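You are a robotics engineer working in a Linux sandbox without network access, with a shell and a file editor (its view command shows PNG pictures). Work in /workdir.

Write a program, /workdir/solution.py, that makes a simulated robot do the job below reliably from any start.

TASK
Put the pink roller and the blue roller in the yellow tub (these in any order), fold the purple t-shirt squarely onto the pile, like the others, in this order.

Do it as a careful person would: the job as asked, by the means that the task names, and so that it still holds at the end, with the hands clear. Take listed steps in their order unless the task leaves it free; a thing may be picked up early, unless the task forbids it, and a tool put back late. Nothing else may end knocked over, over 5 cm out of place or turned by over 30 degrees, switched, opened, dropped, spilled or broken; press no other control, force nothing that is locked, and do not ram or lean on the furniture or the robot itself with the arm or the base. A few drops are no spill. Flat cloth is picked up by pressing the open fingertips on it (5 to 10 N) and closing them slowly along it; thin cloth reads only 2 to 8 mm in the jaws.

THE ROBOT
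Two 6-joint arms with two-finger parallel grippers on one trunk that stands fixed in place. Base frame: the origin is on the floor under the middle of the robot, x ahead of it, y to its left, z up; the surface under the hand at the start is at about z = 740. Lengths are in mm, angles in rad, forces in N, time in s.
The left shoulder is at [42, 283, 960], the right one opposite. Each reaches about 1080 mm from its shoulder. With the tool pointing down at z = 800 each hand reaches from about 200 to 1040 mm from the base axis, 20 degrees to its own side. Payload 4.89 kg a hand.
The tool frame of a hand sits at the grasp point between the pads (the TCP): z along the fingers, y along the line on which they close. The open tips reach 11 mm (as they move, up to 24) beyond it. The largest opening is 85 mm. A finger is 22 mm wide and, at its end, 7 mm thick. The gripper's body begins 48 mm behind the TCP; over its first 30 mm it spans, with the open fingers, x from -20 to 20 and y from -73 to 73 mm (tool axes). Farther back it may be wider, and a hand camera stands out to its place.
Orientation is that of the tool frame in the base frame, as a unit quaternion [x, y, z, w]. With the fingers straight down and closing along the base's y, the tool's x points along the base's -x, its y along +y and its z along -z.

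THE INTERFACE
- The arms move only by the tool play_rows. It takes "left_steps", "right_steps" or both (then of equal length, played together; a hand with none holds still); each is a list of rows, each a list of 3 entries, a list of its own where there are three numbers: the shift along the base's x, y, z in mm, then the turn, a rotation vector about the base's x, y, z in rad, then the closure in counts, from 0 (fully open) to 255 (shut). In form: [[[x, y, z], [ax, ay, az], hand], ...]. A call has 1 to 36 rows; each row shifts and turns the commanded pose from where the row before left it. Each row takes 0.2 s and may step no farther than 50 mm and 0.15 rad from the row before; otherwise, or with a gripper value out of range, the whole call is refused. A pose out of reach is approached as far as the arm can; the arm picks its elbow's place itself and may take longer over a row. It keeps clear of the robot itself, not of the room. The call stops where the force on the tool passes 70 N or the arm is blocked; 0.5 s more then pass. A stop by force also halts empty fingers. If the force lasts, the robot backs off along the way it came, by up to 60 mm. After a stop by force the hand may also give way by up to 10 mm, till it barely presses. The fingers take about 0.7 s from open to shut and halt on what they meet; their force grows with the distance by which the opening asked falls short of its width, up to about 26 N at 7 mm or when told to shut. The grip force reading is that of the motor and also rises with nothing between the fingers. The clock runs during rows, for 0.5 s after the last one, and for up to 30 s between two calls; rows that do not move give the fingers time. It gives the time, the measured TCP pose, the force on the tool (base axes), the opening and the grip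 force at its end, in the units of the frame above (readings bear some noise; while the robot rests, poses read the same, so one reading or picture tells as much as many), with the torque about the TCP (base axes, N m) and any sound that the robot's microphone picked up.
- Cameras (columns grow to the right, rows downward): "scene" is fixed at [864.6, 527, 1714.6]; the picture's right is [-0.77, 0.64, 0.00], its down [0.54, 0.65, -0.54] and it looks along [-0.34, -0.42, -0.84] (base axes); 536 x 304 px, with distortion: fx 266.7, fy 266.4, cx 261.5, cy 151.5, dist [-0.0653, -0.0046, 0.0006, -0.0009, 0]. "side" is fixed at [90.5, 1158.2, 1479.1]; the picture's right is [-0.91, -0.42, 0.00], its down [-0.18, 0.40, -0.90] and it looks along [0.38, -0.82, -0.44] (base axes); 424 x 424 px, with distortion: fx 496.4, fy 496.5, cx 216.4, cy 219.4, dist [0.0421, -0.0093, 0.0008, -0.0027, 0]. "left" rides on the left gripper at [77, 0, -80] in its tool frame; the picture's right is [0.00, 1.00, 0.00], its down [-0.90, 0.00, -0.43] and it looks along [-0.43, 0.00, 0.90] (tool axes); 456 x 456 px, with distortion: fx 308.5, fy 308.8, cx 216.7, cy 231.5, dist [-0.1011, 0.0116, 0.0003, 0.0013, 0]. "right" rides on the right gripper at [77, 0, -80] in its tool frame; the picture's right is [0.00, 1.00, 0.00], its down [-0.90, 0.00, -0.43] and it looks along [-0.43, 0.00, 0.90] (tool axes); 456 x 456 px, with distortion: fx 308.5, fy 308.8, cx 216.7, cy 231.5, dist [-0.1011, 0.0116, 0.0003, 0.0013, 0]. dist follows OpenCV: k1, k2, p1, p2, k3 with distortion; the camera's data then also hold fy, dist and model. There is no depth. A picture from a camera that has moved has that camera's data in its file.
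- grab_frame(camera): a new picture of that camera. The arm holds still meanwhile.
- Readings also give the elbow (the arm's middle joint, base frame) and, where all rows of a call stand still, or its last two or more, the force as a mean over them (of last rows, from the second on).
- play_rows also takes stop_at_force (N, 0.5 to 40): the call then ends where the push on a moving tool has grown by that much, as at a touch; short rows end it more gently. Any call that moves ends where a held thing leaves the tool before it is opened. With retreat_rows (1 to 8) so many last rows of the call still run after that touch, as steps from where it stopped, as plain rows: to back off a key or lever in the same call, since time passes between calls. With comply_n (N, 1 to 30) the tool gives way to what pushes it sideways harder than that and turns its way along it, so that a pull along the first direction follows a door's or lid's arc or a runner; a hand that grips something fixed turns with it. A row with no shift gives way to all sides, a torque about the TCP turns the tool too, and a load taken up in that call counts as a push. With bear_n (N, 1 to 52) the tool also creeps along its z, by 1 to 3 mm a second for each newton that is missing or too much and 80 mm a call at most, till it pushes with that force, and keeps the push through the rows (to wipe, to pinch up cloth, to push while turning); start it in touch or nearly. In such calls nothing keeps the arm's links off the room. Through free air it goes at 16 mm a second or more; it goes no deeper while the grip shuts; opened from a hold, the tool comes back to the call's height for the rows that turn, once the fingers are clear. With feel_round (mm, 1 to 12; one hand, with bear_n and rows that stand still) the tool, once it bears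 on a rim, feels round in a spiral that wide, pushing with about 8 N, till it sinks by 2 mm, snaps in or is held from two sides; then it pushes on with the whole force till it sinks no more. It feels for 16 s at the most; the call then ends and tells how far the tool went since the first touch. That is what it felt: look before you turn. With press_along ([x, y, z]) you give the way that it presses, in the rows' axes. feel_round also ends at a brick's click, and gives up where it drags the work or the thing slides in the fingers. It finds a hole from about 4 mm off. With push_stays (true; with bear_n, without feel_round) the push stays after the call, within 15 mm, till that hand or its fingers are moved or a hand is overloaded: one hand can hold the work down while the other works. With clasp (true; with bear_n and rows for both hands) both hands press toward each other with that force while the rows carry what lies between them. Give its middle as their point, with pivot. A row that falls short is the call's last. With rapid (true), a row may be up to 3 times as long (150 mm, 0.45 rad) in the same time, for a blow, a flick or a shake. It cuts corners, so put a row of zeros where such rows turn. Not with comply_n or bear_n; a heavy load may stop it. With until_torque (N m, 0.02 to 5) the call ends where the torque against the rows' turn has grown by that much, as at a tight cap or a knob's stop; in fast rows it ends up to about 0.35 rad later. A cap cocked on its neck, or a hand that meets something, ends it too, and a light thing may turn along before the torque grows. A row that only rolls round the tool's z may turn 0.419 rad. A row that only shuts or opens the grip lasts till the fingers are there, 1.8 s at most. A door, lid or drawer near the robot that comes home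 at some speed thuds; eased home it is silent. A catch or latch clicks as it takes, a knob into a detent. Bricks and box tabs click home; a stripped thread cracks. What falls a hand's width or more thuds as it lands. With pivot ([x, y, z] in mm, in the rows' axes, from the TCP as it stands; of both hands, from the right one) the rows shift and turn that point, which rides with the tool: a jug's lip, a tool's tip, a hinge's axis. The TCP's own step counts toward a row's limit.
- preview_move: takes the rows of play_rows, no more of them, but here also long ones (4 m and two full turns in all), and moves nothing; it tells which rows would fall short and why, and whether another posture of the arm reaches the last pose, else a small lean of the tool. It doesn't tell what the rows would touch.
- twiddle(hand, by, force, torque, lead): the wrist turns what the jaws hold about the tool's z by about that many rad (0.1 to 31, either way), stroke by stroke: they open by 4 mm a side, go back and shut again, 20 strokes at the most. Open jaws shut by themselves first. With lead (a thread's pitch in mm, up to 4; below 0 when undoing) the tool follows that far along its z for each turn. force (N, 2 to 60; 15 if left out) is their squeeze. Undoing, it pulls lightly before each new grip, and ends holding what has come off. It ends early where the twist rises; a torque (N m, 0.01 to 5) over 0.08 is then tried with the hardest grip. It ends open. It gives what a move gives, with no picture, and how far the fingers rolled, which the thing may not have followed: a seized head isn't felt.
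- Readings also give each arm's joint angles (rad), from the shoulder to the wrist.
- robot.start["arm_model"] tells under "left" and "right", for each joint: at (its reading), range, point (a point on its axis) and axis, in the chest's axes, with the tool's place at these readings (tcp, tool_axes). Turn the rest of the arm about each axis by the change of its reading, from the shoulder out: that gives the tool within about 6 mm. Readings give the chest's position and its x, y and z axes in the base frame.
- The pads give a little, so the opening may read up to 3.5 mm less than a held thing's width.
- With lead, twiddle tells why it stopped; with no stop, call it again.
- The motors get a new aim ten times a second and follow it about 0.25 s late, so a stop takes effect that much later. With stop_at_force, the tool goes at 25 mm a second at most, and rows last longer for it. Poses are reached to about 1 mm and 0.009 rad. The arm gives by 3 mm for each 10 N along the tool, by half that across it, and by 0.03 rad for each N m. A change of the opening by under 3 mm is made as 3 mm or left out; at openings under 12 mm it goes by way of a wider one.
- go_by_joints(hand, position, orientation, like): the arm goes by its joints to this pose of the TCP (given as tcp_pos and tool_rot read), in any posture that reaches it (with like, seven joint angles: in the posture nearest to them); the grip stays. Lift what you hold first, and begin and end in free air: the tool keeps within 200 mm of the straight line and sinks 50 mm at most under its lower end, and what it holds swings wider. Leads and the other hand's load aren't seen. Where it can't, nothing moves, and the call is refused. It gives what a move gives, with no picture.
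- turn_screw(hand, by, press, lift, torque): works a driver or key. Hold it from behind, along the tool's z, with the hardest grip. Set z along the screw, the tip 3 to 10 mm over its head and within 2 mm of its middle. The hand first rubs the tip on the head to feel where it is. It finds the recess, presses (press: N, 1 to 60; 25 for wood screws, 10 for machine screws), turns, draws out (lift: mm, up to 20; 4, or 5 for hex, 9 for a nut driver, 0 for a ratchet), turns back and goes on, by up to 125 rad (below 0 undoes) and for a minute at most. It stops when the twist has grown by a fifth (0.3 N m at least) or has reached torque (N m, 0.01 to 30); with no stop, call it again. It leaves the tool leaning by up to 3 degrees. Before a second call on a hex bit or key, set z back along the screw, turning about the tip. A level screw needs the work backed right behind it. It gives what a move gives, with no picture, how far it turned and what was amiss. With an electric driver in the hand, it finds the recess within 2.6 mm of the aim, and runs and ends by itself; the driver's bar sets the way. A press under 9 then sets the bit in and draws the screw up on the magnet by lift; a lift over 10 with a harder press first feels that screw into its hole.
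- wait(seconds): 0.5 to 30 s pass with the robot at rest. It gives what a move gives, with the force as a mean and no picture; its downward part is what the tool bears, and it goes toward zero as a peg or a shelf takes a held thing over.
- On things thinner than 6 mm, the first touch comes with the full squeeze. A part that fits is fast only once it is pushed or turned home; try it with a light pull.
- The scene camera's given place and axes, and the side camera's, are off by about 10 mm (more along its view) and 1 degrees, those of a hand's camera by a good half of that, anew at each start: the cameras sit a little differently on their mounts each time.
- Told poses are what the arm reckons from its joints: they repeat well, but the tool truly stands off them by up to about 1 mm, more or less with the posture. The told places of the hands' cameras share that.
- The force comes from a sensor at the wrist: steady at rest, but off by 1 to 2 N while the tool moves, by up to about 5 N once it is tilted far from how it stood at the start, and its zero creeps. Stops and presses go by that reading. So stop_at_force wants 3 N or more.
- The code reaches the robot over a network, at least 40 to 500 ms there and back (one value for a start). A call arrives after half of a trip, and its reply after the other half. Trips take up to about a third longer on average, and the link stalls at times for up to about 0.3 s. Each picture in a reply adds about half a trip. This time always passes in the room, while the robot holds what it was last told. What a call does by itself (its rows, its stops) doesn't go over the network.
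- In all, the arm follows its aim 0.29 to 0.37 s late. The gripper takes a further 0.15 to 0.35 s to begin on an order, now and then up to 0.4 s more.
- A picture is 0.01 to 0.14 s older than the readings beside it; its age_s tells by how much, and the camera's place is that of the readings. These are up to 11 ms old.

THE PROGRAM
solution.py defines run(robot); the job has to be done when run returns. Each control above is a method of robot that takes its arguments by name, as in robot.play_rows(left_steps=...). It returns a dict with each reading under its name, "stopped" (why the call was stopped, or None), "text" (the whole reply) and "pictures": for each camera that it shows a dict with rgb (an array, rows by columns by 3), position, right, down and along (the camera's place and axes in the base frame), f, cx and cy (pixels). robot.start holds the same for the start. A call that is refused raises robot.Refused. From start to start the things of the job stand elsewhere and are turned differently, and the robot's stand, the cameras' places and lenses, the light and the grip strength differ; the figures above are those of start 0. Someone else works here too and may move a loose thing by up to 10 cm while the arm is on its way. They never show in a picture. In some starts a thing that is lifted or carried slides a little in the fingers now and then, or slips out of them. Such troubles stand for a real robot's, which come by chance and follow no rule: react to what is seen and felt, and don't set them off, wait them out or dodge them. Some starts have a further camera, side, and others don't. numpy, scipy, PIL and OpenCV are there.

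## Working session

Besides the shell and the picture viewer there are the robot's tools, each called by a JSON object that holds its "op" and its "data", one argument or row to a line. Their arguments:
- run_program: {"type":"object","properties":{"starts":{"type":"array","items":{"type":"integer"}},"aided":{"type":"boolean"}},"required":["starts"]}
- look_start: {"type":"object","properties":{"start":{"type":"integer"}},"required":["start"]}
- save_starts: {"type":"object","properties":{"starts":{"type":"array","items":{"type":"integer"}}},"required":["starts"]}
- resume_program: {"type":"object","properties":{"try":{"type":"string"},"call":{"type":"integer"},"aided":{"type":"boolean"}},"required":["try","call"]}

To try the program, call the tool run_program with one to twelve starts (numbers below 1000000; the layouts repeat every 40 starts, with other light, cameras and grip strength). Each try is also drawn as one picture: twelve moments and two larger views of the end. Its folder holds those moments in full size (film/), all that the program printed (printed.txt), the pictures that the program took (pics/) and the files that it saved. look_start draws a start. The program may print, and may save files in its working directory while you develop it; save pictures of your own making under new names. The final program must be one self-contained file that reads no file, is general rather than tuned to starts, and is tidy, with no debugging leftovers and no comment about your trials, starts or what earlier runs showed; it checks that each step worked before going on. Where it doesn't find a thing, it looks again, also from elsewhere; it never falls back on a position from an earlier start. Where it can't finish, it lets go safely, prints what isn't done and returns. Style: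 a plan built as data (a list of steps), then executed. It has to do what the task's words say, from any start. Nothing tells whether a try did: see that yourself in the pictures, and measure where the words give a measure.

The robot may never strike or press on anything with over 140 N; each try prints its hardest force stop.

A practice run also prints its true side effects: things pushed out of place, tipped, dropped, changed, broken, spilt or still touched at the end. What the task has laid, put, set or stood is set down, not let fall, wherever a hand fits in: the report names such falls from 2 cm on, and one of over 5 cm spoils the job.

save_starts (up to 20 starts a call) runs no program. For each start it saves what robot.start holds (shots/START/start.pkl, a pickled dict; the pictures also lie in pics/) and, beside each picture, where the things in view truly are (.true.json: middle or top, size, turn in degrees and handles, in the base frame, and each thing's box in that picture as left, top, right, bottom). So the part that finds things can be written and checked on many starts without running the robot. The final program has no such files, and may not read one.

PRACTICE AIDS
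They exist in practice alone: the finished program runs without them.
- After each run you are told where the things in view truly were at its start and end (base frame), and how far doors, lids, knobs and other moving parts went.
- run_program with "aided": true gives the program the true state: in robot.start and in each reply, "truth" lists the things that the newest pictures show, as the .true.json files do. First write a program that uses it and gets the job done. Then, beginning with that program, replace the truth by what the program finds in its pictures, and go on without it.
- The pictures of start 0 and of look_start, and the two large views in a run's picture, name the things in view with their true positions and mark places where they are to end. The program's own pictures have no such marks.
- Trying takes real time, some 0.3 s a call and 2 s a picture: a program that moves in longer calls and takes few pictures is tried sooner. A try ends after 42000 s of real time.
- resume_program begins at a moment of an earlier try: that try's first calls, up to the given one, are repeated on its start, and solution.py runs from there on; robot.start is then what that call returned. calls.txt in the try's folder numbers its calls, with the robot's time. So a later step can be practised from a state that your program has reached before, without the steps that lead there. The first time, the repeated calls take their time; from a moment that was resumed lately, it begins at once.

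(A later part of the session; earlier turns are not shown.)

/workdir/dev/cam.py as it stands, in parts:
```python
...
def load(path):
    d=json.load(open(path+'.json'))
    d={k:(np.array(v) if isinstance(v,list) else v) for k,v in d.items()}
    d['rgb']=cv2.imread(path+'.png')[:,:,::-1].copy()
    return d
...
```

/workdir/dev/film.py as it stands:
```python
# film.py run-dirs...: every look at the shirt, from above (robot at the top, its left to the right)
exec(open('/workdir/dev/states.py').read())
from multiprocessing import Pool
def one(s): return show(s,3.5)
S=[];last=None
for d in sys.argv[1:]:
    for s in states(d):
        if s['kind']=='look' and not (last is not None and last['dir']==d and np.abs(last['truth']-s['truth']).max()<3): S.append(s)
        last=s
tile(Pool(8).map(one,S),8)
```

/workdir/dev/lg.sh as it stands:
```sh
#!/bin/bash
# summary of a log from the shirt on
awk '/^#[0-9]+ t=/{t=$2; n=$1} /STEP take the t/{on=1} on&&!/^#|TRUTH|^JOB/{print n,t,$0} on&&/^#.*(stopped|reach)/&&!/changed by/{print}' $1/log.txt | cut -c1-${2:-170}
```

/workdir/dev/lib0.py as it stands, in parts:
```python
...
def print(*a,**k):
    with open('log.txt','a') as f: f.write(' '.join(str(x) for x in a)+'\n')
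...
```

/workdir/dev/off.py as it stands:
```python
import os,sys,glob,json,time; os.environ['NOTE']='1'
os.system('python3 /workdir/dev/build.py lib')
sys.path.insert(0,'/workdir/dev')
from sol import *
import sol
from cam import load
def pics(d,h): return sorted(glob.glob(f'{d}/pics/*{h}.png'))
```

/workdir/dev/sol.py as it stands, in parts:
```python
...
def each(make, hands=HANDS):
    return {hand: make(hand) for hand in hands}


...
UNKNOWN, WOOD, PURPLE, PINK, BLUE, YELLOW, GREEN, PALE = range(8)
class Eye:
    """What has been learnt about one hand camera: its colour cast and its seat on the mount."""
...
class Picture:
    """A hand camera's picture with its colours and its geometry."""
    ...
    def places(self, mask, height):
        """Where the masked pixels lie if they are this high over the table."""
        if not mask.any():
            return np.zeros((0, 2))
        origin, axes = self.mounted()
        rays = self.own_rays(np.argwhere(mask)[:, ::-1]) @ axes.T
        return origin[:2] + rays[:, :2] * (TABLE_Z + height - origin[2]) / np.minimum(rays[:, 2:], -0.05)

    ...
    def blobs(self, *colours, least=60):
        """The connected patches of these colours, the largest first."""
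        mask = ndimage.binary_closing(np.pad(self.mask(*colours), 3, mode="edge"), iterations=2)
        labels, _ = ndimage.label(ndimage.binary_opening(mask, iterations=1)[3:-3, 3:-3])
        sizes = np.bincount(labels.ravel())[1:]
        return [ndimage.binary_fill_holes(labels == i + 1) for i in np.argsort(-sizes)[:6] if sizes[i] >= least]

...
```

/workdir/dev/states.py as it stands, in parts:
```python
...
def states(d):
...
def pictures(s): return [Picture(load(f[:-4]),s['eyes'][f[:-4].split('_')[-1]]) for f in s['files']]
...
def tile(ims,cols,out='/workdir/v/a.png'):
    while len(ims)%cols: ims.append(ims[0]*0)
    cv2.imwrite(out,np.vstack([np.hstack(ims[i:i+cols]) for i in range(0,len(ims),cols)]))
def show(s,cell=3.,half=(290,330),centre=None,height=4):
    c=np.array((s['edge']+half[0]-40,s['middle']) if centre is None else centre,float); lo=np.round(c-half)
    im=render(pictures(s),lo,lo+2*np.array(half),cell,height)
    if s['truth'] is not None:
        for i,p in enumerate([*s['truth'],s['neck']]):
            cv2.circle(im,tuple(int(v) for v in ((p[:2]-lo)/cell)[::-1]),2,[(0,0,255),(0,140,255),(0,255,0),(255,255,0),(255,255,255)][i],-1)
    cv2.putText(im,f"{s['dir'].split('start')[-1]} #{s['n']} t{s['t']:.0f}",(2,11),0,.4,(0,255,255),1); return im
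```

View /workdir/v/a.png

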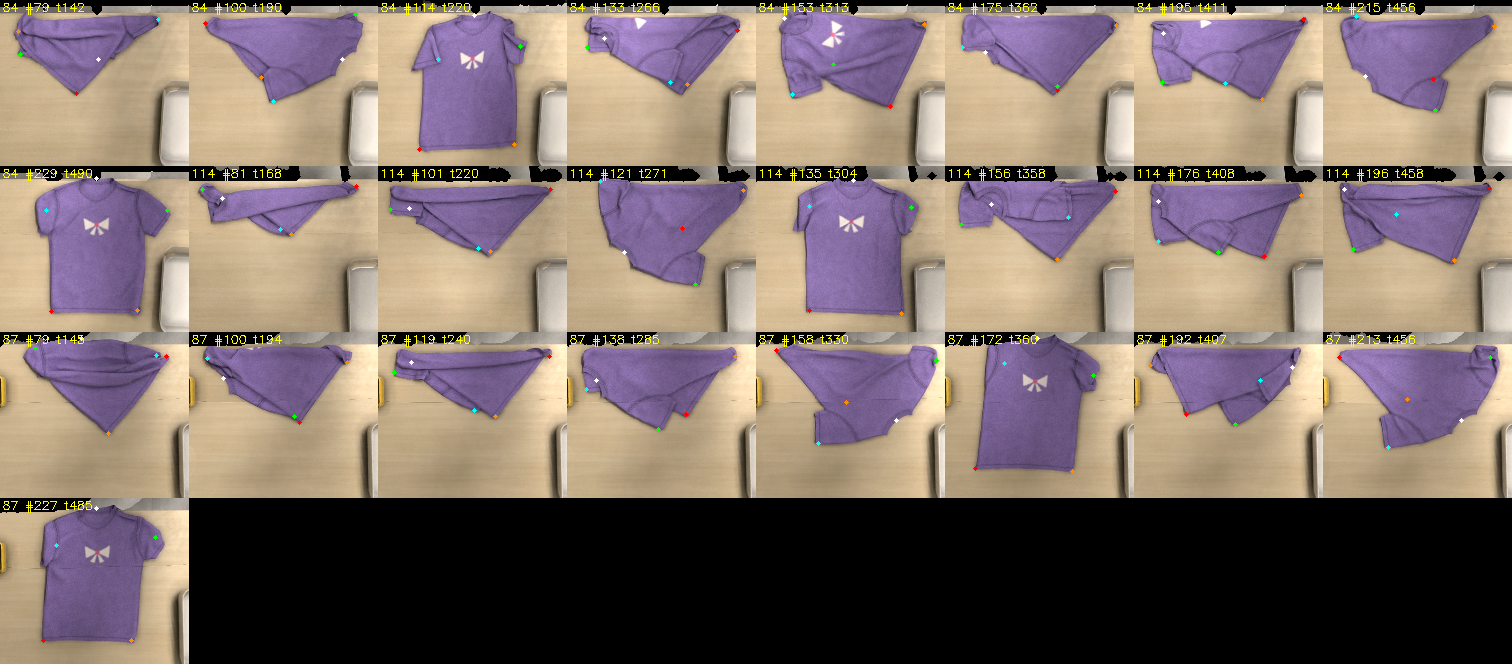

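```bash
cd /workdir && for s in 107 117 106; do echo == $s; dev/lg.sh runs/021_start$s 150 | grep -v "LOOKED\|check\|Traceback\|File\|^#.*  " | head -48; done; python3 dev/film.py runs/021_start107 runs/021_start117 runs/021_start106
```

```text
== 107
#53 t=69.5 STEP take the t-shirt out
#55 t=73.1 basket ([888 280] -1.16 [110 107]) heap [893 286]
#55 t=73.1 middle -78 -216 -78
#62 t=92.5 SETBACK take the t-shirt out the shirt is not to be seen on the table
#65 t=94.5 STEP take the t-shirt out
#68 t=102.6 SETBACK take the t-shirt out the move ended early: out of reach
#70 t=105.5 STEP take the t-shirt out
#73 t=112.9 SETBACK take the t-shirt out the move ended early: out of reach
#75 t=115.7 STEP take the t-shirt out
#78 t=123.1 SETBACK take the t-shirt out the move ended early: out of reach
#80 t=125.8 STEP take the t-shirt out
#83 t=134.5 SETBACK take the t-shirt out the move ended early: out of reach
#85 t=138.1 STEP take the t-shirt out
#88 t=145.8 SETBACK take the t-shirt out the move ended early: out of reach
#90 t=148.5 STEP take the t-shirt out
#93 t=156.1 SETBACK take the t-shirt out the move ended early: out of reach
#95 t=158.9 STEP take the t-shirt out
#98 t=166.5 SETBACK take the t-shirt out the move ended early: out of reach
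#100 t=169.2 STEP take the t-shirt out
#103 t=176.6 SETBACK take the t-shirt out the move ended early: out of reach
#105 t=179.4 STEP take the t-shirt out
#108 t=186.8 SETBACK take the t-shirt out the move ended early: out of reach
#110 t=189.6 STEP take the t-shirt out
#113 t=198.9 SETBACK take the t-shirt out the move ended early: out of reach
#115 t=202.1 STEP take the t-shirt out
#118 t=209.5 SETBACK take the t-shirt out the move ended early: out of reach
#120 t=212.2 STEP take the t-shirt out
#123 t=219.6 SETBACK take the t-shirt out the move ended early: out of reach
#125 t=222.4 STEP take the t-shirt out
#128 t=229.9 SETBACK take the t-shirt out the move ended early: out of reach
#130 t=232.6 STEP take the t-shirt out
#133 t=240.2 SETBACK take the t-shirt out the move ended early: out of reach
#135 t=242.9 STEP take the t-shirt out
#138 t=250.3 SETBACK take the t-shirt out the move ended early: out of reach
#140 t=253.1 STEP take the t-shirt out
#143 t=260.5 SETBACK take the t-shirt out the move ended early: out of reach
#145 t=263.2 STEP take the t-shirt out
#148 t=270.7 SETBACK take the t-shirt out the move ended early: out of reach
#150 t=273.4 STEP take the t-shirt out
#153 t=280.9 SETBACK take the t-shirt out the move ended early: out of reach
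#155 t=283.6 STEP take the t-shirt out
#158 t=291.3 SETBACK take the t-shirt out the move ended early: out of reach
#160 t=294.0 STEP take the t-shirt out
#163 t=301.5 SETBACK take the t-shirt out the move ended early: out of reach
#165 t=304.2 STEP take the t-shirt out
#168 t=311.8 SETBACK take the t-shirt out the move ended early: out of reach
#170 t=314.5 STEP take the t-shirt out
#173 t=322.3 SETBACK take the t-shirt out the move ended early: out of reach
== 117
#51 t=68.7 STEP take the t-shirt out
#53 t=72.0 basket ([781 488] -0.0144 [136 126]) heap [767 512]
#53 t=72.0 middle 22 22 146
#59 t=90.9 corner left [750 -32] [-0.584 0.812]
#65 t=107.8 corner right [760 -80] [-0.458 0.889]
#72 t=122.1 width 509 True
#74 t=129.3 STEP spread the t-shirt out
#78 t=133.9 collar [453 212] [0.956 -0.293] 2.33 area 76796
#78 t=133.9 corner right [500 -228] [0.129 0.992]
#86 t=151.9 corner left [626 126] [0.63 -0.777]
#92 t=164.8 width 480 True
#98 t=176.5 corner left [500 290] [0.0104 -1]
#106 t=195.2 corner right [692 -142] [-0.244 0.97]
#113 t=207.8 width 523 True
#119 t=219.4 collar [716 172] [-0.774 -0.633] 0.512 area 111312
#119 t=219.4 lie ([716 172] [-0.502 -0.865]) 468 [0.307 11 4.45 2.34 13 0.838] motif 156
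#127 t=233.6 width 295 True
#133 t=246.4 collar [457 28] [0.999 -0.0468] 2.11 area 160928
#133 t=246.4 corner left [924 170] [-0.753 -0.659]
#143 t=267.4 corner right [740 -188] [-0.547 0.837]
#150 t=281.1 width 558 True
#156 t=293.0 collar [694 -130] [-0.788 0.616] 0.907 area 106640
#156 t=293.0 lie ([694 -130] [-0.508 0.861]) 411 [2.9 5.7 9.24 2.43 11 0.623] motif 0
#164 t=307.2 width 300 True
#170 t=319.9 collar [464 28] [0.998 -0.0624] 1.76 area 159392
#170 t=319.9 lie ([464 28] [1 0.00434]) 461 [0.636 0.855 0.259 0.445 0 0.834] motif 0
#170 t=319.9 STEP fold its right side in
#176 t=325.3 side -1 214 164 [214 85]
#181 t=332.0 fold right (214 109) [574 -162] [574 -7.49 758 0.00434 0.0026 -0.6]
#187 t=342.0 side -1 105 156 [168 423]
#193 t=350.5 fold right (156 437) [902 -115] [902 -51 751 0.00434 0.231 -0.35]
#199 t=360.6 side -1 107 110 [123 329]
#199 t=360.6 STEP fold its left side in
#205 t=365.2 side 1 198 162 [198 95]
#210 t=371.8 fold left (198 132) [595 202] [596 81 758 0.00434 -0.0026 0.6]
#216 t=381.6 side 1 117 166 [166 433]
#222 t=390.1 fold left (166 437) [901 185] [901 99 751 0.00434 0.162 0.388]
#228 t=398.6 side 1 117 106 [123 257]
#228 t=398.6 STEP fold it in half
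#234 t=404.6 strip ([700 37] -0.0568 [236 117])
#240 t=417.5 hem 276 375 252
#248 t=426.9 package ([629 16] 0.0196 [115 128]) 0.847
#248 t=426.9 SETBACK fold it in half the shirt is not folded squarely
#252 t=429.1 STEP spread the t-shirt out
#256 t=433.9 corner left [518 142] [0.605 -0.796]
#263 t=454.2 SETBACK spread the t-shirt out the shirt is not to be seen on the table
#269 t=466.2 STEP take the t-shirt out
#272 t=469.6 basket ([781 488] -0.0144 [136 126]) heap [660 101]
== 106
#51 t=72.3 STEP take the t-shirt out
#53 t=75.0 basket ([912 362] -0.0323 [135 125]) heap [892 386]
#53 t=75.0 middle 0 -46 18
#59 t=92.0 corner left [879 -44] [-0.651 0.759]
#65 t=109.5 corner right [805 -164] [-0.0733 0.997]
#71 t=121.8 width 507 True
#73 t=129.1 STEP spread the t-shirt out
#77 t=133.5 collar [551 8] [0.979 -0.204] 2.34 area 132644
#77 t=133.5 corner left [921 144] [-0.803 -0.596]
#85 t=152.1 corner right [857 -182] [-0.634 0.773]
#92 t=165.2 width 546 True
#98 t=176.8 collar [780 -156] [-0.763 0.647] 0.62 area 104156
#98 t=176.8 lie ([780 -156] [-0.465 0.885]) 407 [3.11 6.1 9.16 2.5 11 0.691] motif 0
#106 t=191.4 width 295 True
#112 t=203.7 collar [755 188] [-0.447 -0.894] 3.37 area 134020
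#112 t=203.7 corner left [997 136] [-0.867 -0.498]
#120 t=222.0 corner right [833 -200] [-0.688 0.726]
#127 t=234.5 width 531 True
#133 t=246.0 collar [784 -164] [-0.748 0.663] 0.752 area 106640
#133 t=246.0 lie ([784 -164] [-0.486 0.874]) 410 [2.97 5.85 9.46 2.21 11 0.535] motif 0
#141 t=260.9 width 293 True
#147 t=273.0 collar [524 -5] [1 -0.0182] 0.954 area 160352
#147 t=273.0 lie ([524 -5] [0.999 0.0447]) 469 [0.251 0.421 0.903 0.419 0 0.739] motif 0
#147 t=273.0 STEP fold its right side in
#153 t=276.9 side -1 209 165 [209 134]
#159 t=285.0 fold right (209 131) [663 -184] [657 -40 758 0.0447 0.0268 -0.599]
#165 t=293.1 side -1 129 165 [168 412]
#171 t=300.8 fold right (165 445) [976 -139] [972 -56 751 0.0447 0.484 -0.264]
#177 t=309.7 side -1 130 119 [133 307]
#182 t=317.3 fold right [133 307] [836 -113] [835 -84 756 0.0447 0.0201 -0.45]
#188 t=325.1 side -1 130 121 [130 209]
#193 t=331.9 fold right [130 209] [738 -115] [737 -91 756 0.0447 0.0201 -0.45]
#199 t=339.6 side -1 136 123 [136 191]
#204 t=346.4 fold right [136 191] [720 -121] [719 -87 756 0.0447 0.0201 -0.45]
#210 t=354.2 side -1 136 125 [136 195]
#215 t=361.0 fold right [136 195] [724 -121] [723 -86 756 0.0447 0.0201 -0.45]
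#217 t=364.4 SETBACK fold its right side in the side does not stay folded
#219 t=366.7 STEP spread the t-shirt out
#223 t=370.9 collar [531 -26] [0.997 -0.0739] 2.21 area 132996
#223 t=370.9 corner left [989 162] [-0.732 -0.681]
#232 t=390.6 corner right [833 -212] [-0.184 0.983]
#238 t=401.8 width 533 True
#244 t=413.4 collar [761 -172] [-0.725 0.689] 0.721 area 103244
#244 t=413.4 lie ([761 -172] [-0.401 0.916]) 479 [-0.189 11 6 2.59 15 0.717] motif 0
#251 t=427.7 width 300 True
#257 t=441.0 collar [533 11] [1 -6.12e-17] 1.26 area 142712
#257 t=441.0 lie ([533 11] [0.998 -0.0575]) 418 [2.6 0.102 2.21 0.383 1.03 0.793] motif 0
#264 t=454.8 width 298 True
```

View /workdir/v/a.png

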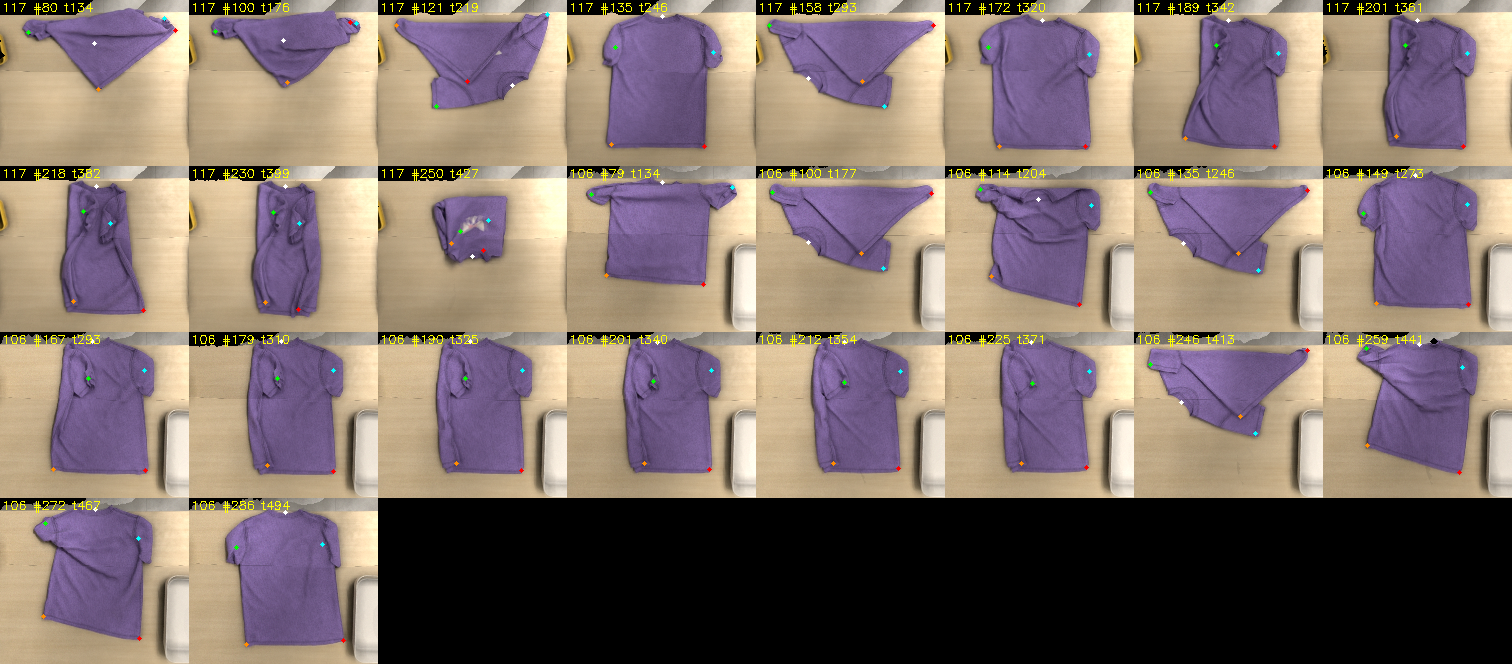

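```bash
cd /workdir && awk '/STEP take the t/{on=1} on' runs/021_start107/log.txt | grep -v JOB | head -45 | cut -c1-220; ls runs/021_start107/film | head -20; ls runs/021_start107/pics | tail -40 | head -10; cat runs/021_start107/printed.txt | tail -5
```

```text
STEP take the t-shirt out
#55 t=73.1 rows=13 real=65 l:[887 280 1062] F[0 -0.1 0.2] o=85.1 r:[366 -429 1094] F[0.3 0.3 0.1] o=85.1  
#56 picture left
   TRUTH purple ((981 187 746) (824 210 746) (873 225 759) (993 281 745)) neck (844 314 745) open 0.22
basket ([888 280] -1.16 [110 107]) heap [893 286]
middle -78 -216 -78
#57 t=75.6 rows=8 real=73 l:[895 286 786] F[0.3 0.5 0.6] o=85.1 r:[366 -508 1094] F[0.1 0.2 -0.2] o=85.1  
#58 t=78.9 rows=1 real=145 l:[894 286 786] F[0 -0.1 3] o=11.1  
#59 t=86.9 rows=36 real=625 l:[265 40 860] F[0.2 -0.2 -0.5] o=10.7 r:[366 -508 1094] F[0.2 -0.2 -0.1] o=85.1  
#60 t=87.8 rows=1 real=697 l:[257 67 835] F[0.1 0 -0.6] o=10.7 r:[366 -508 1094] F[0.1 -0.2 0] o=85.1  
#61 t=89.4 rows=1 real=753 l:[257 68 834] F[0.1 -0.1 0] o=59.9  
#62 t=92.5 rows=11 real=792 l:[423 -277 1048] F[0.4 0.6 -0.2] o=85.1 r:[366 -508 1094] F[-0.1 0.1 0.1] o=85.1  
#63 picture left
   TRUTH purple ((305 74 2) (253 13 87) (167 59 80) (370 48 3)) neck (190 149 35) open 0.22
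SETBACK take the t-shirt out the shirt is not to be seen on the table
#64 t=93.6 rows=1 real=806 l:[423 -277 1048] F[0.3 0.3 -0.2] o=85.1 r:[366 -507 1094] F[-0.1 -0.4 0.3] o=85.1  
#65 t=94.5 rows=1 real=819 l:[423 -277 1048] F[0.2 0.3 -0.4] o=85.1 r:[366 -507 1094] F[-0.1 -0.1 0.3] o=85.1  
STEP take the t-shirt out
#66 t=98.7 rows=17 real=872 l:[887 279 1063] F[0 -0.1 0.1] o=85.1 r:[366 -507 1094] F[-0.2 -0.4 0.2] o=85.1  
#67 picture left
   TRUTH purple ((305 74 2) (253 13 87) (167 59 80) (370 48 3)) neck (190 149 35) open 0.22
#68 t=102.6 rows=23 real=924 l:[293 350 1101] F[-0.4 -0.3 0.1] o=85.1 r:[366 -507 1094] F[-0.1 -0.3 0.2] o=85.1   left hand out of reach, approached as far as the arm can: row 15 (row 15: the arm would meet the robot's b
SETBACK take the t-shirt out the move ended early: out of reach
#69 t=103.6 rows=1 real=936 l:[293 350 1101] F[-0.3 -0.4 0.2] o=85.1 r:[366 -507 1094] F[0 -0.4 0.1] o=85.1  
#70 t=105.5 rows=5 real=958 l:[307 346 1103] F[0 0.1 -0.7] o=85.1 r:[366 -507 1094] F[0.2 -0.5 0.1] o=85.1  
STEP take the t-shirt out
#71 t=109.0 rows=14 real=1000 l:[886 280 1063] F[0.2 0.4 -0.1] o=85.1 r:[366 -508 1094] F[0.4 -0.2 -0.1] o=85.1  
#72 picture left
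   TRUTH purple ((305 74 2) (253 13 87) (167 59 80) (370 48 3)) neck (190 149 35) open 0.22
#73 t=112.9 rows=23 real=1050 l:[294 351 1101] F[-0.3 0.2 0.5] o=85.1 r:[367 -509 1095] F[0.4 -0.1 0.2] o=85.1   left hand out of reach, approached as far as the arm can: row 15 (row 15: the arm would meet the robot's bo
SETBACK take the t-shirt out the move ended early: out of reach
#74 t=113.9 rows=1 real=1063 l:[294 351 1101] F[-0.6 0.1 0.3] o=85.1 r:[366 -509 1094] F[0.4 -0.5 0.4] o=85.1  
#75 t=115.7 rows=5 real=1086 l:[308 347 1103] F[-0.2 0 0.1] o=85.1 r:[366 -509 1094] F[0.2 0 0.2] o=85.1  
STEP take the t-shirt out
#76 t=119.2 rows=14 real=1132 l:[886 279 1062] F[0.2 0.2 0.3] o=85.1 r:[367 -508 1093] F[0.3 -0.4 0.3] o=85.1  
#77 picture left
   TRUTH purple ((305 74 2) (253 13 87) (167 59 80) (370 48 3)) neck (190 149 35) open 0.22
#78 t=123.1 rows=23 real=1187 l:[292 350 1101] F[-0.6 -0.5 0.6] o=85.1 r:[367 -507 1093] F[0.1 -0.2 0] o=85.1   left hand out of reach, approached as far as the arm can: row 15 (row 15: the arm would meet the robot's bod
SETBACK take the t-shirt out the move ended early: out of reach
#79 t=124.1 rows=1 real=1201 l:[292 350 1101] F[-0.7 -0.3 0.4] o=85.1 r:[367 -508 1093] F[0.1 -0.4 -0.6] o=85.1  
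#80 t=125.8 rows=5 real=1227 l:[306 346 1103] F[-0.2 0.1 -0.1] o=85.1 r:[367 -508 1093] F[0 -0.2 -0.5] o=85.1  
STEP take the t-shirt out
#81 t=130.4 rows=14 real=1296 l:[886 280 1062] F[-0.3 0.1 -0.2] o=85.1 r:[366 -508 1094] F[0.4 -0.1 0.1] o=85.1  
#82 picture left
   TRUTH purple ((305 74 2) (253 13 87) (167 59 80) (370 48 3)) neck (190 149 35) open 0.22
00_0s.png
01_27s.png
02_51s.png
03_73s.png
04_99s.png
05_126s.png
06_173s.png
07_220s.png
08_277s.png
09_343s.png
10_426s.png
11_504s.png
196_left.json
196_left.png
202_left.json
202_left.png
207_left.json
207_left.png
213_left.json
213_left.png
218_left.json
218_left.png
take the t-shirt out: the move ended early: out of reach
take the t-shirt out: the move ended early: out of reach
take the t-shirt out: the move ended early: out of reach
take the t-shirt out: the move ended early: out of reach
take the t-shirt out: the move ended early: out of reach
```

```bash
cd /workdir && grep -v "JOB\|TRUTH" runs/021_start107/log.txt | head -40 | cut -c1-200; ls runs/021_start107/pics | head -40 | tr '\n' ' '; for s in runs/021_*; do echo $s $(grep "^edge" $s/log.txt | cut -c1-30) $(grep -m1 "^pile" $s/log.txt); done
```

```text
STEP look the table over
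#1 t=1.6 rows=4 real=1 l:[480 250 1150] F[0.7 0.2 -0.5] o=85.1 r:[480 -330 1151] F[-0.6 1.2 -1.2] o=85.1  
#2 picture left
#3 picture right
#4 t=3.2 rows=3 real=3 l:[561 300 1143] F[0 0.3 -0.4] o=85.1 r:[561 -370 1143] F[-0.5 0.3 -0.3] o=85.1  
#5 picture left
#6 picture right
#7 t=6.6 rows=12 real=6 l:[412 231 1080] F[0.7 0.3 0.3] o=85.1 r:[412 -229 1080] F[0.2 -0.3 -0.2] o=85.1  
#8 picture left
#9 picture right
#10 t=9.9 rows=12 real=10 l:[362 330 1000] F[0.6 0.1 0.1] o=85.1 r:[362 -329 1000] F[0.4 -0.1 0.2] o=85.1  
#11 picture left
#12 picture right
#13 t=12.9 rows=10 real=13 l:[416 326 1099] F[0.2 0.1 -0.6] o=85.1 r:[416 -324 1099] F[-0.1 0.4 -0.5] o=85.1  
#14 picture left
#15 picture right
#16 t=15.9 rows=10 real=16 l:[314 160 1078] F[0.8 0.5 0.1] o=85.1 r:[315 -239 1078] F[-0.2 0.5 -0.3] o=85.1  
#17 picture left
#18 picture right
calibrated [0.315 0.335 0.742 0.0952 1.17 -1.13] 15
calibrated [0.487 -3.92 -0.295 -4.22 0.788 1.05] 60
#19 t=21.0 rows=16 real=21 l:[367 430 1094] F[0.2 -0.2 -0.2] o=85.1 r:[898 -560 1073] F[0.3 -1 -0.3] o=85.1  
#20 picture right
#21 t=22.3 rows=2 real=23 l:[367 430 1094] F[0.7 0.2 0.2] o=85.1 r:[889 -583 1066] F[0.4 -0.5 0.4] o=85.1  
#22 picture right
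pile ([920 -629] -0.017 [111 100])
edge 74 wall -799 tub ([676 -593] -1.42 [82 58]) rollers {3:[706 -265] 4:[753 -353]} shirt ([888 280] -1.16 [110 107])
STEP put the pink roller in the tub
#23 t=24.4 rows=5 real=25 l:[367 430 1094] F[0.3 -0.1 0] o=85.1 r:[738 -584 1048] F[-0.1 0.8 -0.5] o=85.1  
#24 picture right
tub ([674 -597] -1.42 [74 54])
#25 t=27.1 rows=8 real=27 l:[367 430 1094] F[0.5 0 0] o=85.1 r:[768 -264 1048] F[-0.4 0.6 -0.4] o=85.1  
#26 picture right
#27 t=30.3 rows=11 real=30 r:[695 -267 839] F[0.2 -0.1 -0.1] o=52.2  
#28 picture right
roller ([698 -280] 1.46 [30 16])
#29 t=31.4 rows=1 real=31 r:[698 -280 806] F[0.6 -0.5 0.1] o=52.2  
#30 t=33.6 rows=1 real=32 r:[698 -280 768] F[-0.3 0.2 0.4] o=52.2 {stop_at_force:8} 
#31 t=35.9 rows=1 real=34 r:[698 -280 768] F[-0.2 0.1 0.4] o=32.9  
#32 t=39.0 rows=12 real=37 r:[698 -593 849] F[0.2 0.1 -0.1] o=32.9  
000_left.json 000_left.png 000_right.json 000_right.png 000_scene.json 000_scene.png 000_side.json 000_side.png 002_left.json 002_left.png 003_right.json 003_right.png 005_left.json 005_left.png 006_right.json 006_right.png 009_left.json 009_left.png 010_right.json 010_right.png 012_left.json 012_left.png 013_right.json 013_right.png 016_left.json 016_left.png 017_right.json 017_right.png 019_left.json 019_left.png 020_right.json 020_right.png 023_right.json 023_right.png 025_right.json 025_right.png 027_right.json 027_right.png 030_right.json 030_right.png runs/021_start101 edge 246 wall -598 tub ([376 - pile ([625 -434] -0.0121 [114 102])
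runs/021_start106 edge 547 wall -698 tub ([699 - pile ([924 -534] -0.00993 [113 103])
runs/021_start107 edge 74 wall -799 tub ([676 -5 pile ([920 -629] -0.017 [111 100])
runs/021_start114 edge 296 wall -621 tub ([409 - pile ([677 -640] 0.0492 [113 61])
runs/021_start116 edge 197 wall -649 tub ([352 - pile ([577 -483] -0.0108 [115 103])
runs/021_start117 edge 448 wall -597 tub ([589 - pile ([825 -435] -0.00762 [113 101])
runs/021_start83 edge 296 wall -647 tub ([416 - pile ([676 -484] -0.00575 [114 102])
runs/021_start84 edge 196 wall -745 tub ([369 - pile ([576 -583] -0.00392 [114 102])
runs/021_start87 edge 497 wall -648 tub ([663 - pile ([874 -484] -0.00794 [114 103])
runs/021_start91 edge 247 wall -697 tub ([348 - pile ([626 -534] -0.00754 [114 102])
runs/021_start92 edge 344 wall -696 tub ([465 - pile ([727 -533] -0.00809 [115 103])
runs/021_start95 edge 397 wall -743 tub ([543 - pile ([773 -583] -0.00726 [111 100])
```

```bash
cd /workdir && cat > dev/t30.py <<'E'
exec(open('/workdir/dev/states.py').read())
COL=np.array([(0,0,0),(90,160,200),(200,0,140),(180,120,255),(255,80,0),(0,255,255),(0,200,0),(255,255,255)],'u1')
ims=[]
for d,k in (('runs/021_start107',slice(0,4)),('runs/021_start114',slice(11,15))):
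    files=sorted(f for f in glob.glob(d+'/pics/*.png') if not os.path.basename(f).startswith('000'))
    eyes=each(lambda h:Eye()); P=[Picture(load(f[:-4]),eyes[f[:-4].split('_')[-1]]) for f in files[:16]]
    ims+=[cv2.resize(p.rgb[...,::-1],(340,340)) for p in P[k]]+[cv2.resize(COL[p.colour],(340,340)) for p in P[k]]
tile(ims,4)
E
python3 dev/t30.py; grep -v "JOB\|TRUTH" runs/021_start114/log.txt | sed -n 18,34p | cut -c1-200
```

```text
#17 picture left
#18 picture right
calibrated [-0.548 0.279 -0.975 0.517 0.46 0.235] 170
calibrated [-0.685 -1.24 -0.839 -1.41 -0.3 0.0392] 105
#19 t=29.0 rows=9 real=26 l:[478 431 1093] F[-0.3 0 0.6] o=85.2 r:[737 -406 1048] F[-0.3 0.5 -0.3] o=85.2  
#20 picture right
pile ([677 -640] 0.0492 [113 61])
edge 296 wall -621 tub ([409 -610] 1.34 [98 58]) rollers {3:[533 -381] 4:[468 -380]} shirt ([705 253] -1.09 [123 96])
STEP put the pink roller in the tub
#21 t=32.6 rows=7 real=30 l:[478 431 1093] F[-0.3 0.1 0.6] o=85.2 r:[471 -406 1047] F[0 0.3 0.3] o=85.2  
#22 picture right
tub ([408 -615] 1.36 [61 54])
#23 t=35.4 rows=4 real=32 l:[478 431 1093] F[0.1 0.1 -0.2] o=85.2 r:[596 -380 1048] F[0.2 -0.1 0.4] o=85.2  
#24 picture right
#25 t=39.8 rows=13 real=35 r:[532 -376 838] F[0 0.6 0.8] o=52.4  
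#26 picture right
roller ([534 -377] -1.43 [31 16])
```

View /workdir/v/a.png

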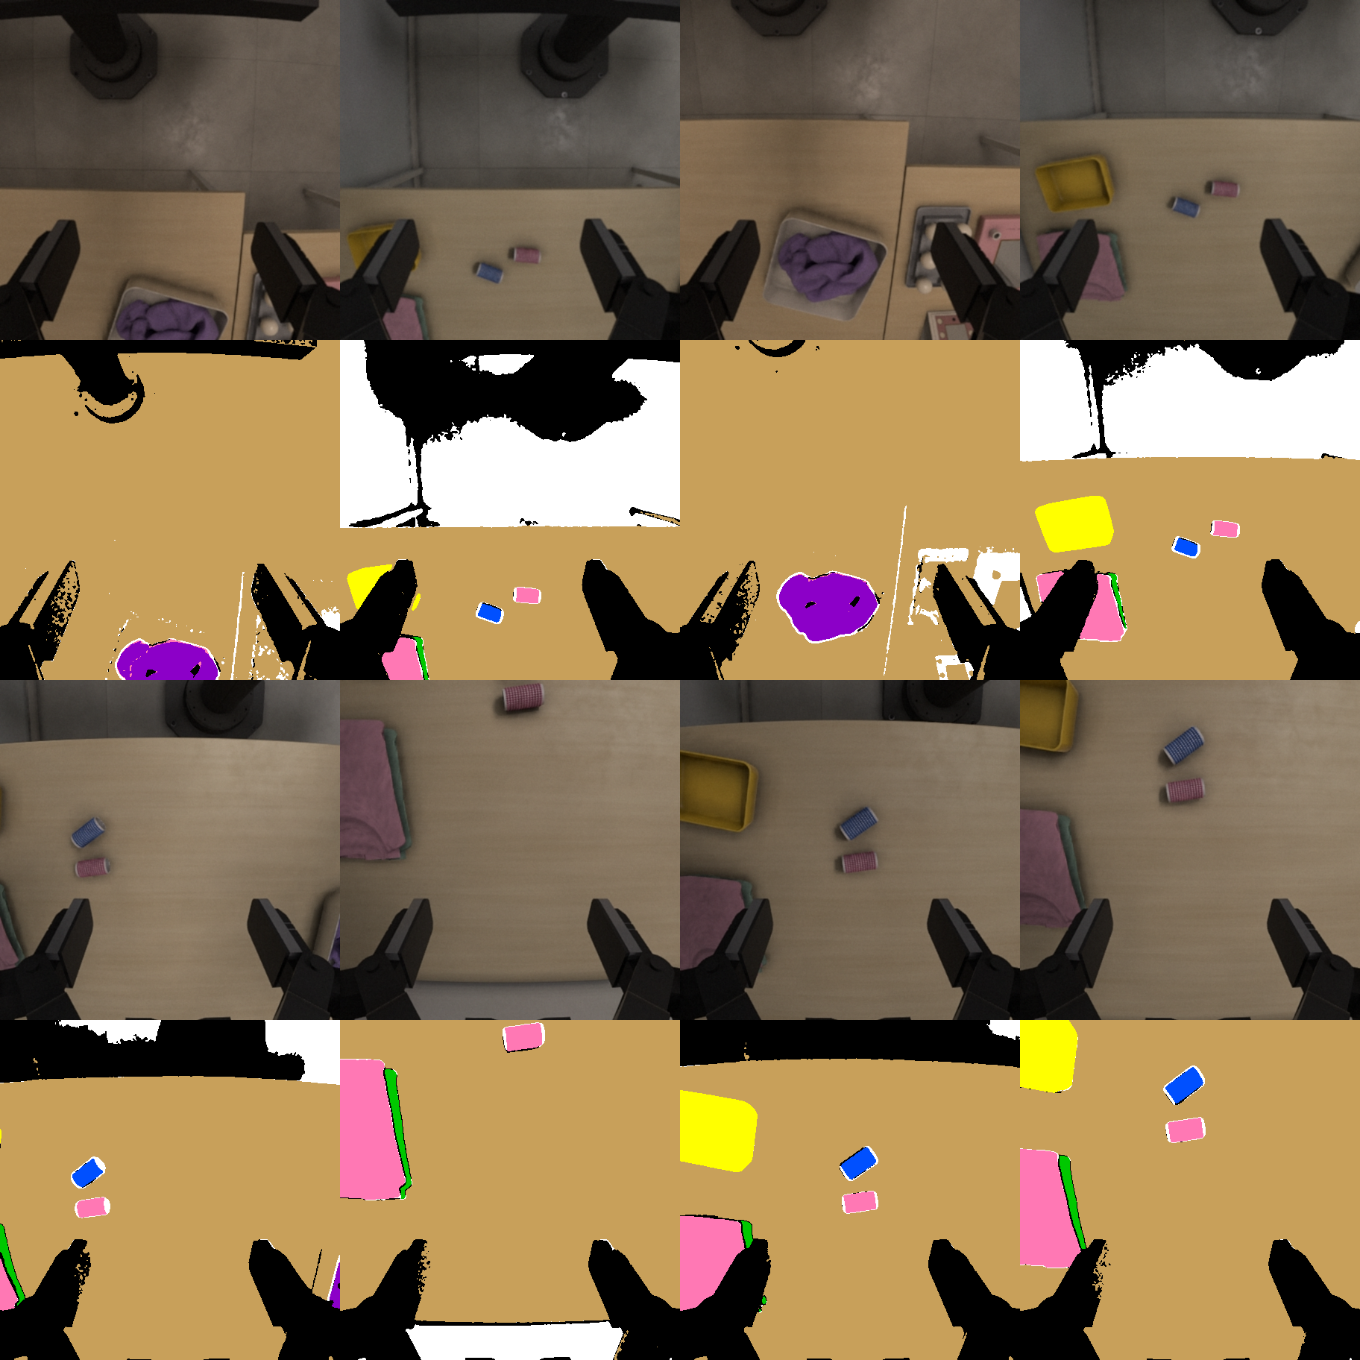

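```bash
cd /workdir && cat > dev/t31.py <<'E'
exec(open('/workdir/dev/states.py').read())
ims=[]
for a in sys.argv[1:]:
    d='runs/'+a; S=[s for s in states(d)]
    last=None
    for s in S:
        if s['step'].startswith(('fold','lay')) and not (last is not None and np.abs(last['truth']-s['truth']).max()<3):
            if s['kind']=='pile': ims.append(show(s,1.6,(260,240),s['truth'][:,:2].mean(0),53))
            else: ims.append(show(s,1.6,(260,240),(s['edge']+240,s['middle'])))
            last=s
tile(ims[:20],5)
E
python3 dev/t31.py 021_start95 021_start83
```

```text
(no output)
```

View /workdir/v/a.png

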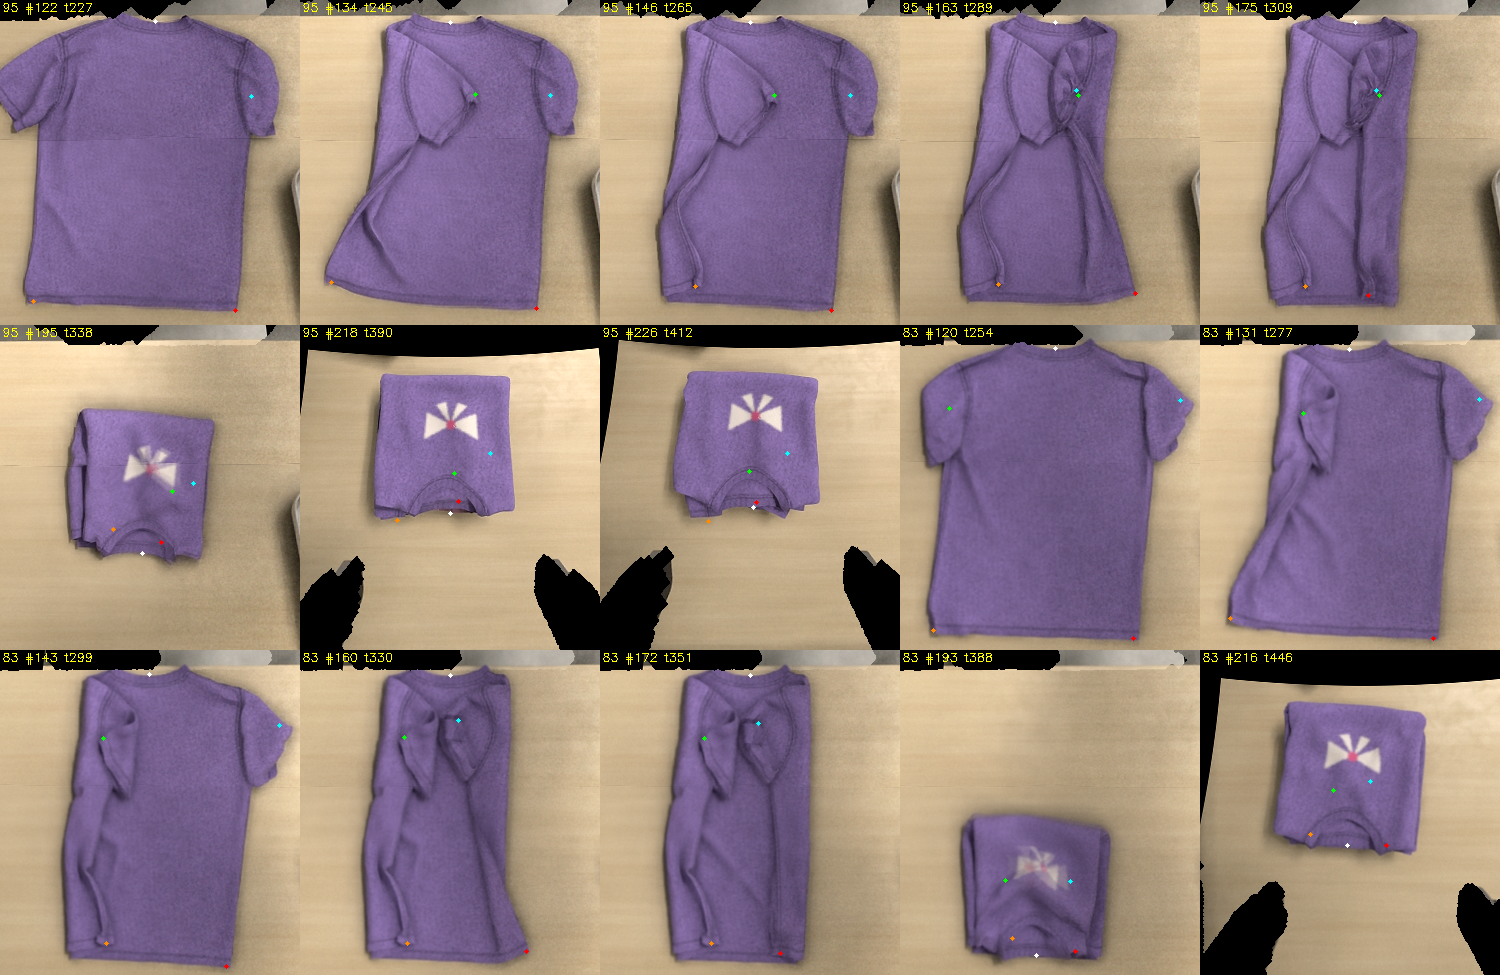

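```bash
cd /workdir && python3 dev/t31.py 021_start116 021_start101 021_start92 021_start106
```

```text
(no output)
```

View /workdir/v/a.png

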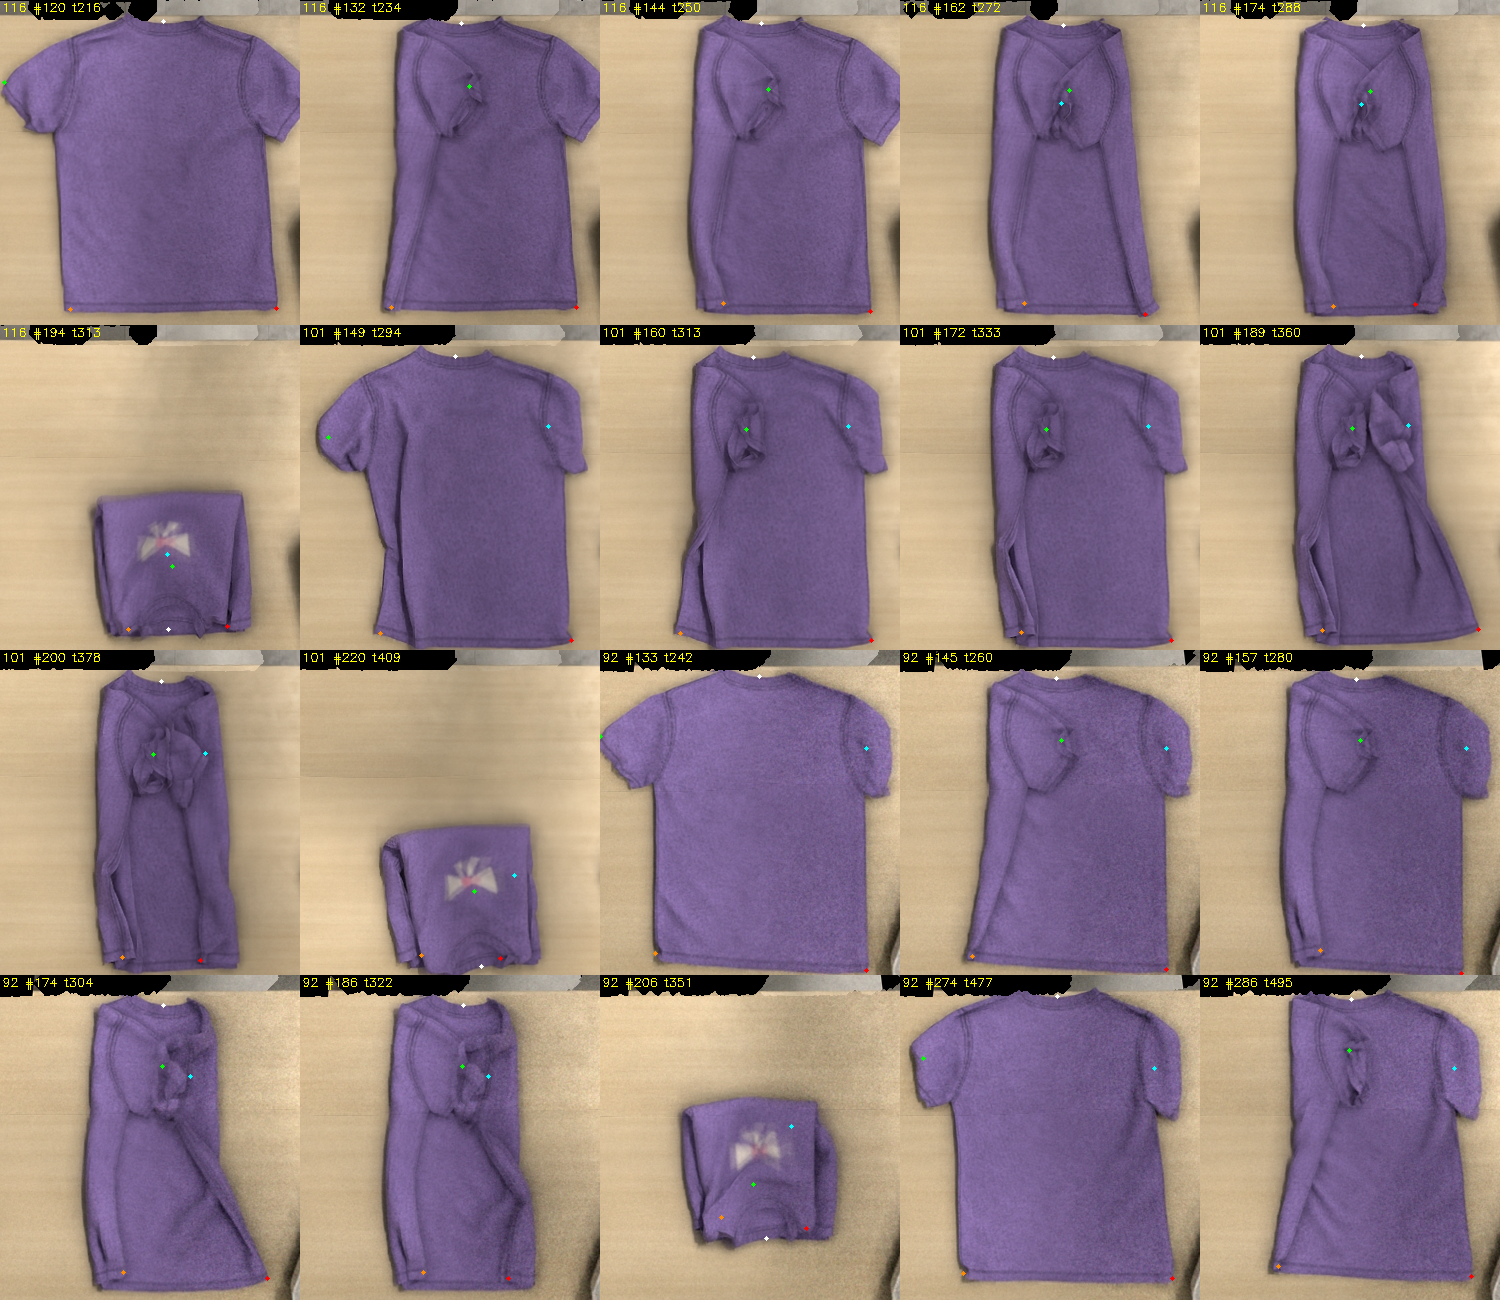

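```bash
cd /workdir && cat dev/off.py && cat dev/build.py && cat > dev/t32.py <<'E'
exec(open('/workdir/dev/states.py').read())
d='runs/021_start92'
for s in states(d):
    if s['kind']!='look': continue
    pts=np.vstack([p.places(b,50) for p in pictures(s) for b in p.blobs(YELLOW,least=300)]+[np.zeros((0,2))])
    print(s['n'],s['t'],s['step'],len(pts), pts[np.argmax(pts[:,1])].round() if len(pts) else '')
E
python3 dev/t32.py; grep "^tub\|^middle\|^edge" runs/021_start92/log.txt; for d in runs/01[2-9]_* runs/02*; do [ -f $d/job.pkl ] && echo -n "$d:$(grep -c LOOKED $d/log.txt) "; done
```

```text
import os,sys,glob,json,time; os.environ['NOTE']='1'
os.system('python3 /workdir/dev/build.py lib')
sys.path.insert(0,'/workdir/dev')
from sol import *
import sol
from cam import load
def pics(d,h): return sorted(glob.glob(f'{d}/pics/*{h}.png'))
import sys,re,glob
mode=sys.argv[1]
parts=[open(f).read() for f in sorted(glob.glob('/workdir/src/p[0-9].py'))]
src=''.join(parts)
if mode=='final':
    src='\n'.join(l for l in src.split('\n') if not re.match(r'\s*note\(',l))
    open('/workdir/solution.py','w').write(src.rstrip()+'\n')
else:
    src+='\n'+open('/workdir/src/dev_head.py').read()
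    open('/workdir/dev/sol.py','w').write(src)
    if mode!='lib':
        open('/workdir/solution.py','w').write(src+'\n'+''.join(open(f).read() for f in sys.argv[2:]))
80 137.3 spread the t-shirt out 8363 [ 447. -302.]
100 183.0 spread the t-shirt out 8473 [ 508. -303.]
113 209.8 spread the t-shirt out 8437 [ 500. -303.]
127 236.9 spread the t-shirt out 8450 [ 504. -304.]
133 242.3 fold its right side in 8481 [ 507. -303.]
145 259.9 fold its right side in 8440 [ 504. -303.]
157 279.9 fold its right side in 8514 [ 501. -304.]
163 286.5 fold its left side in 8530 [ 503. -304.]
174 303.9 fold its left side in 8476 [ 506. -303.]
186 321.9 fold its left side in 8546 [ 501. -304.]
192 327.7 fold it in half 8518 [ 501. -304.]
206 350.7 fold it in half 8582 [ 503. -304.]
214 357.6 spread the t-shirt out 8621 [ 501. -304.]
233 400.4 spread the t-shirt out 8489 [ 505. -303.]
254 444.0 spread the t-shirt out 8481 [ 505. -304.]
268 472.1 spread the t-shirt out 8492 [ 509. -304.]
274 476.9 fold its right side in 8411 [ 510. -304.]
286 495.2 fold its right side in 8457 [ 510. -304.]
edge 344 wall -696 tub ([465 -388] 1.3 [83 57]) rollers {3:[591 -202] 4:[502 -173]} shirt ([753 368] -1.54 [134 96])
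tub ([462 -394] 1.3 [74 55])
tub again ([462 -393] 1.29 [74 55]) 0.629
tub ([462 -394] 1.3 [74 55])
tub ([462 -394] 1.3 [74 55])
tub again ([462 -393] 1.29 [74 55]) 0.797
tub ([462 -394] 1.3 [74 55])
middle -20 -8.21 -32
runs/016_start41:0 runs/016_start44:0 runs/016_start47:0 runs/016_start52:0 runs/016_start57:0 runs/016_start59:0 runs/016_start61:0 runs/016_start66:0 runs/016_start67:0 runs/016_start71:0 runs/016_start74:0 runs/016_start77:0 runs/021_start101:14 runs/021_start106:17 runs/021_start107:0 runs/021_start114:7 runs/021_start116:16 runs/021_start117:15 runs/021_start83:12 runs/021_start84:9 runs/021_start87:9 runs/021_start91:15 runs/021_start92:18 runs/021_start95:12 
```

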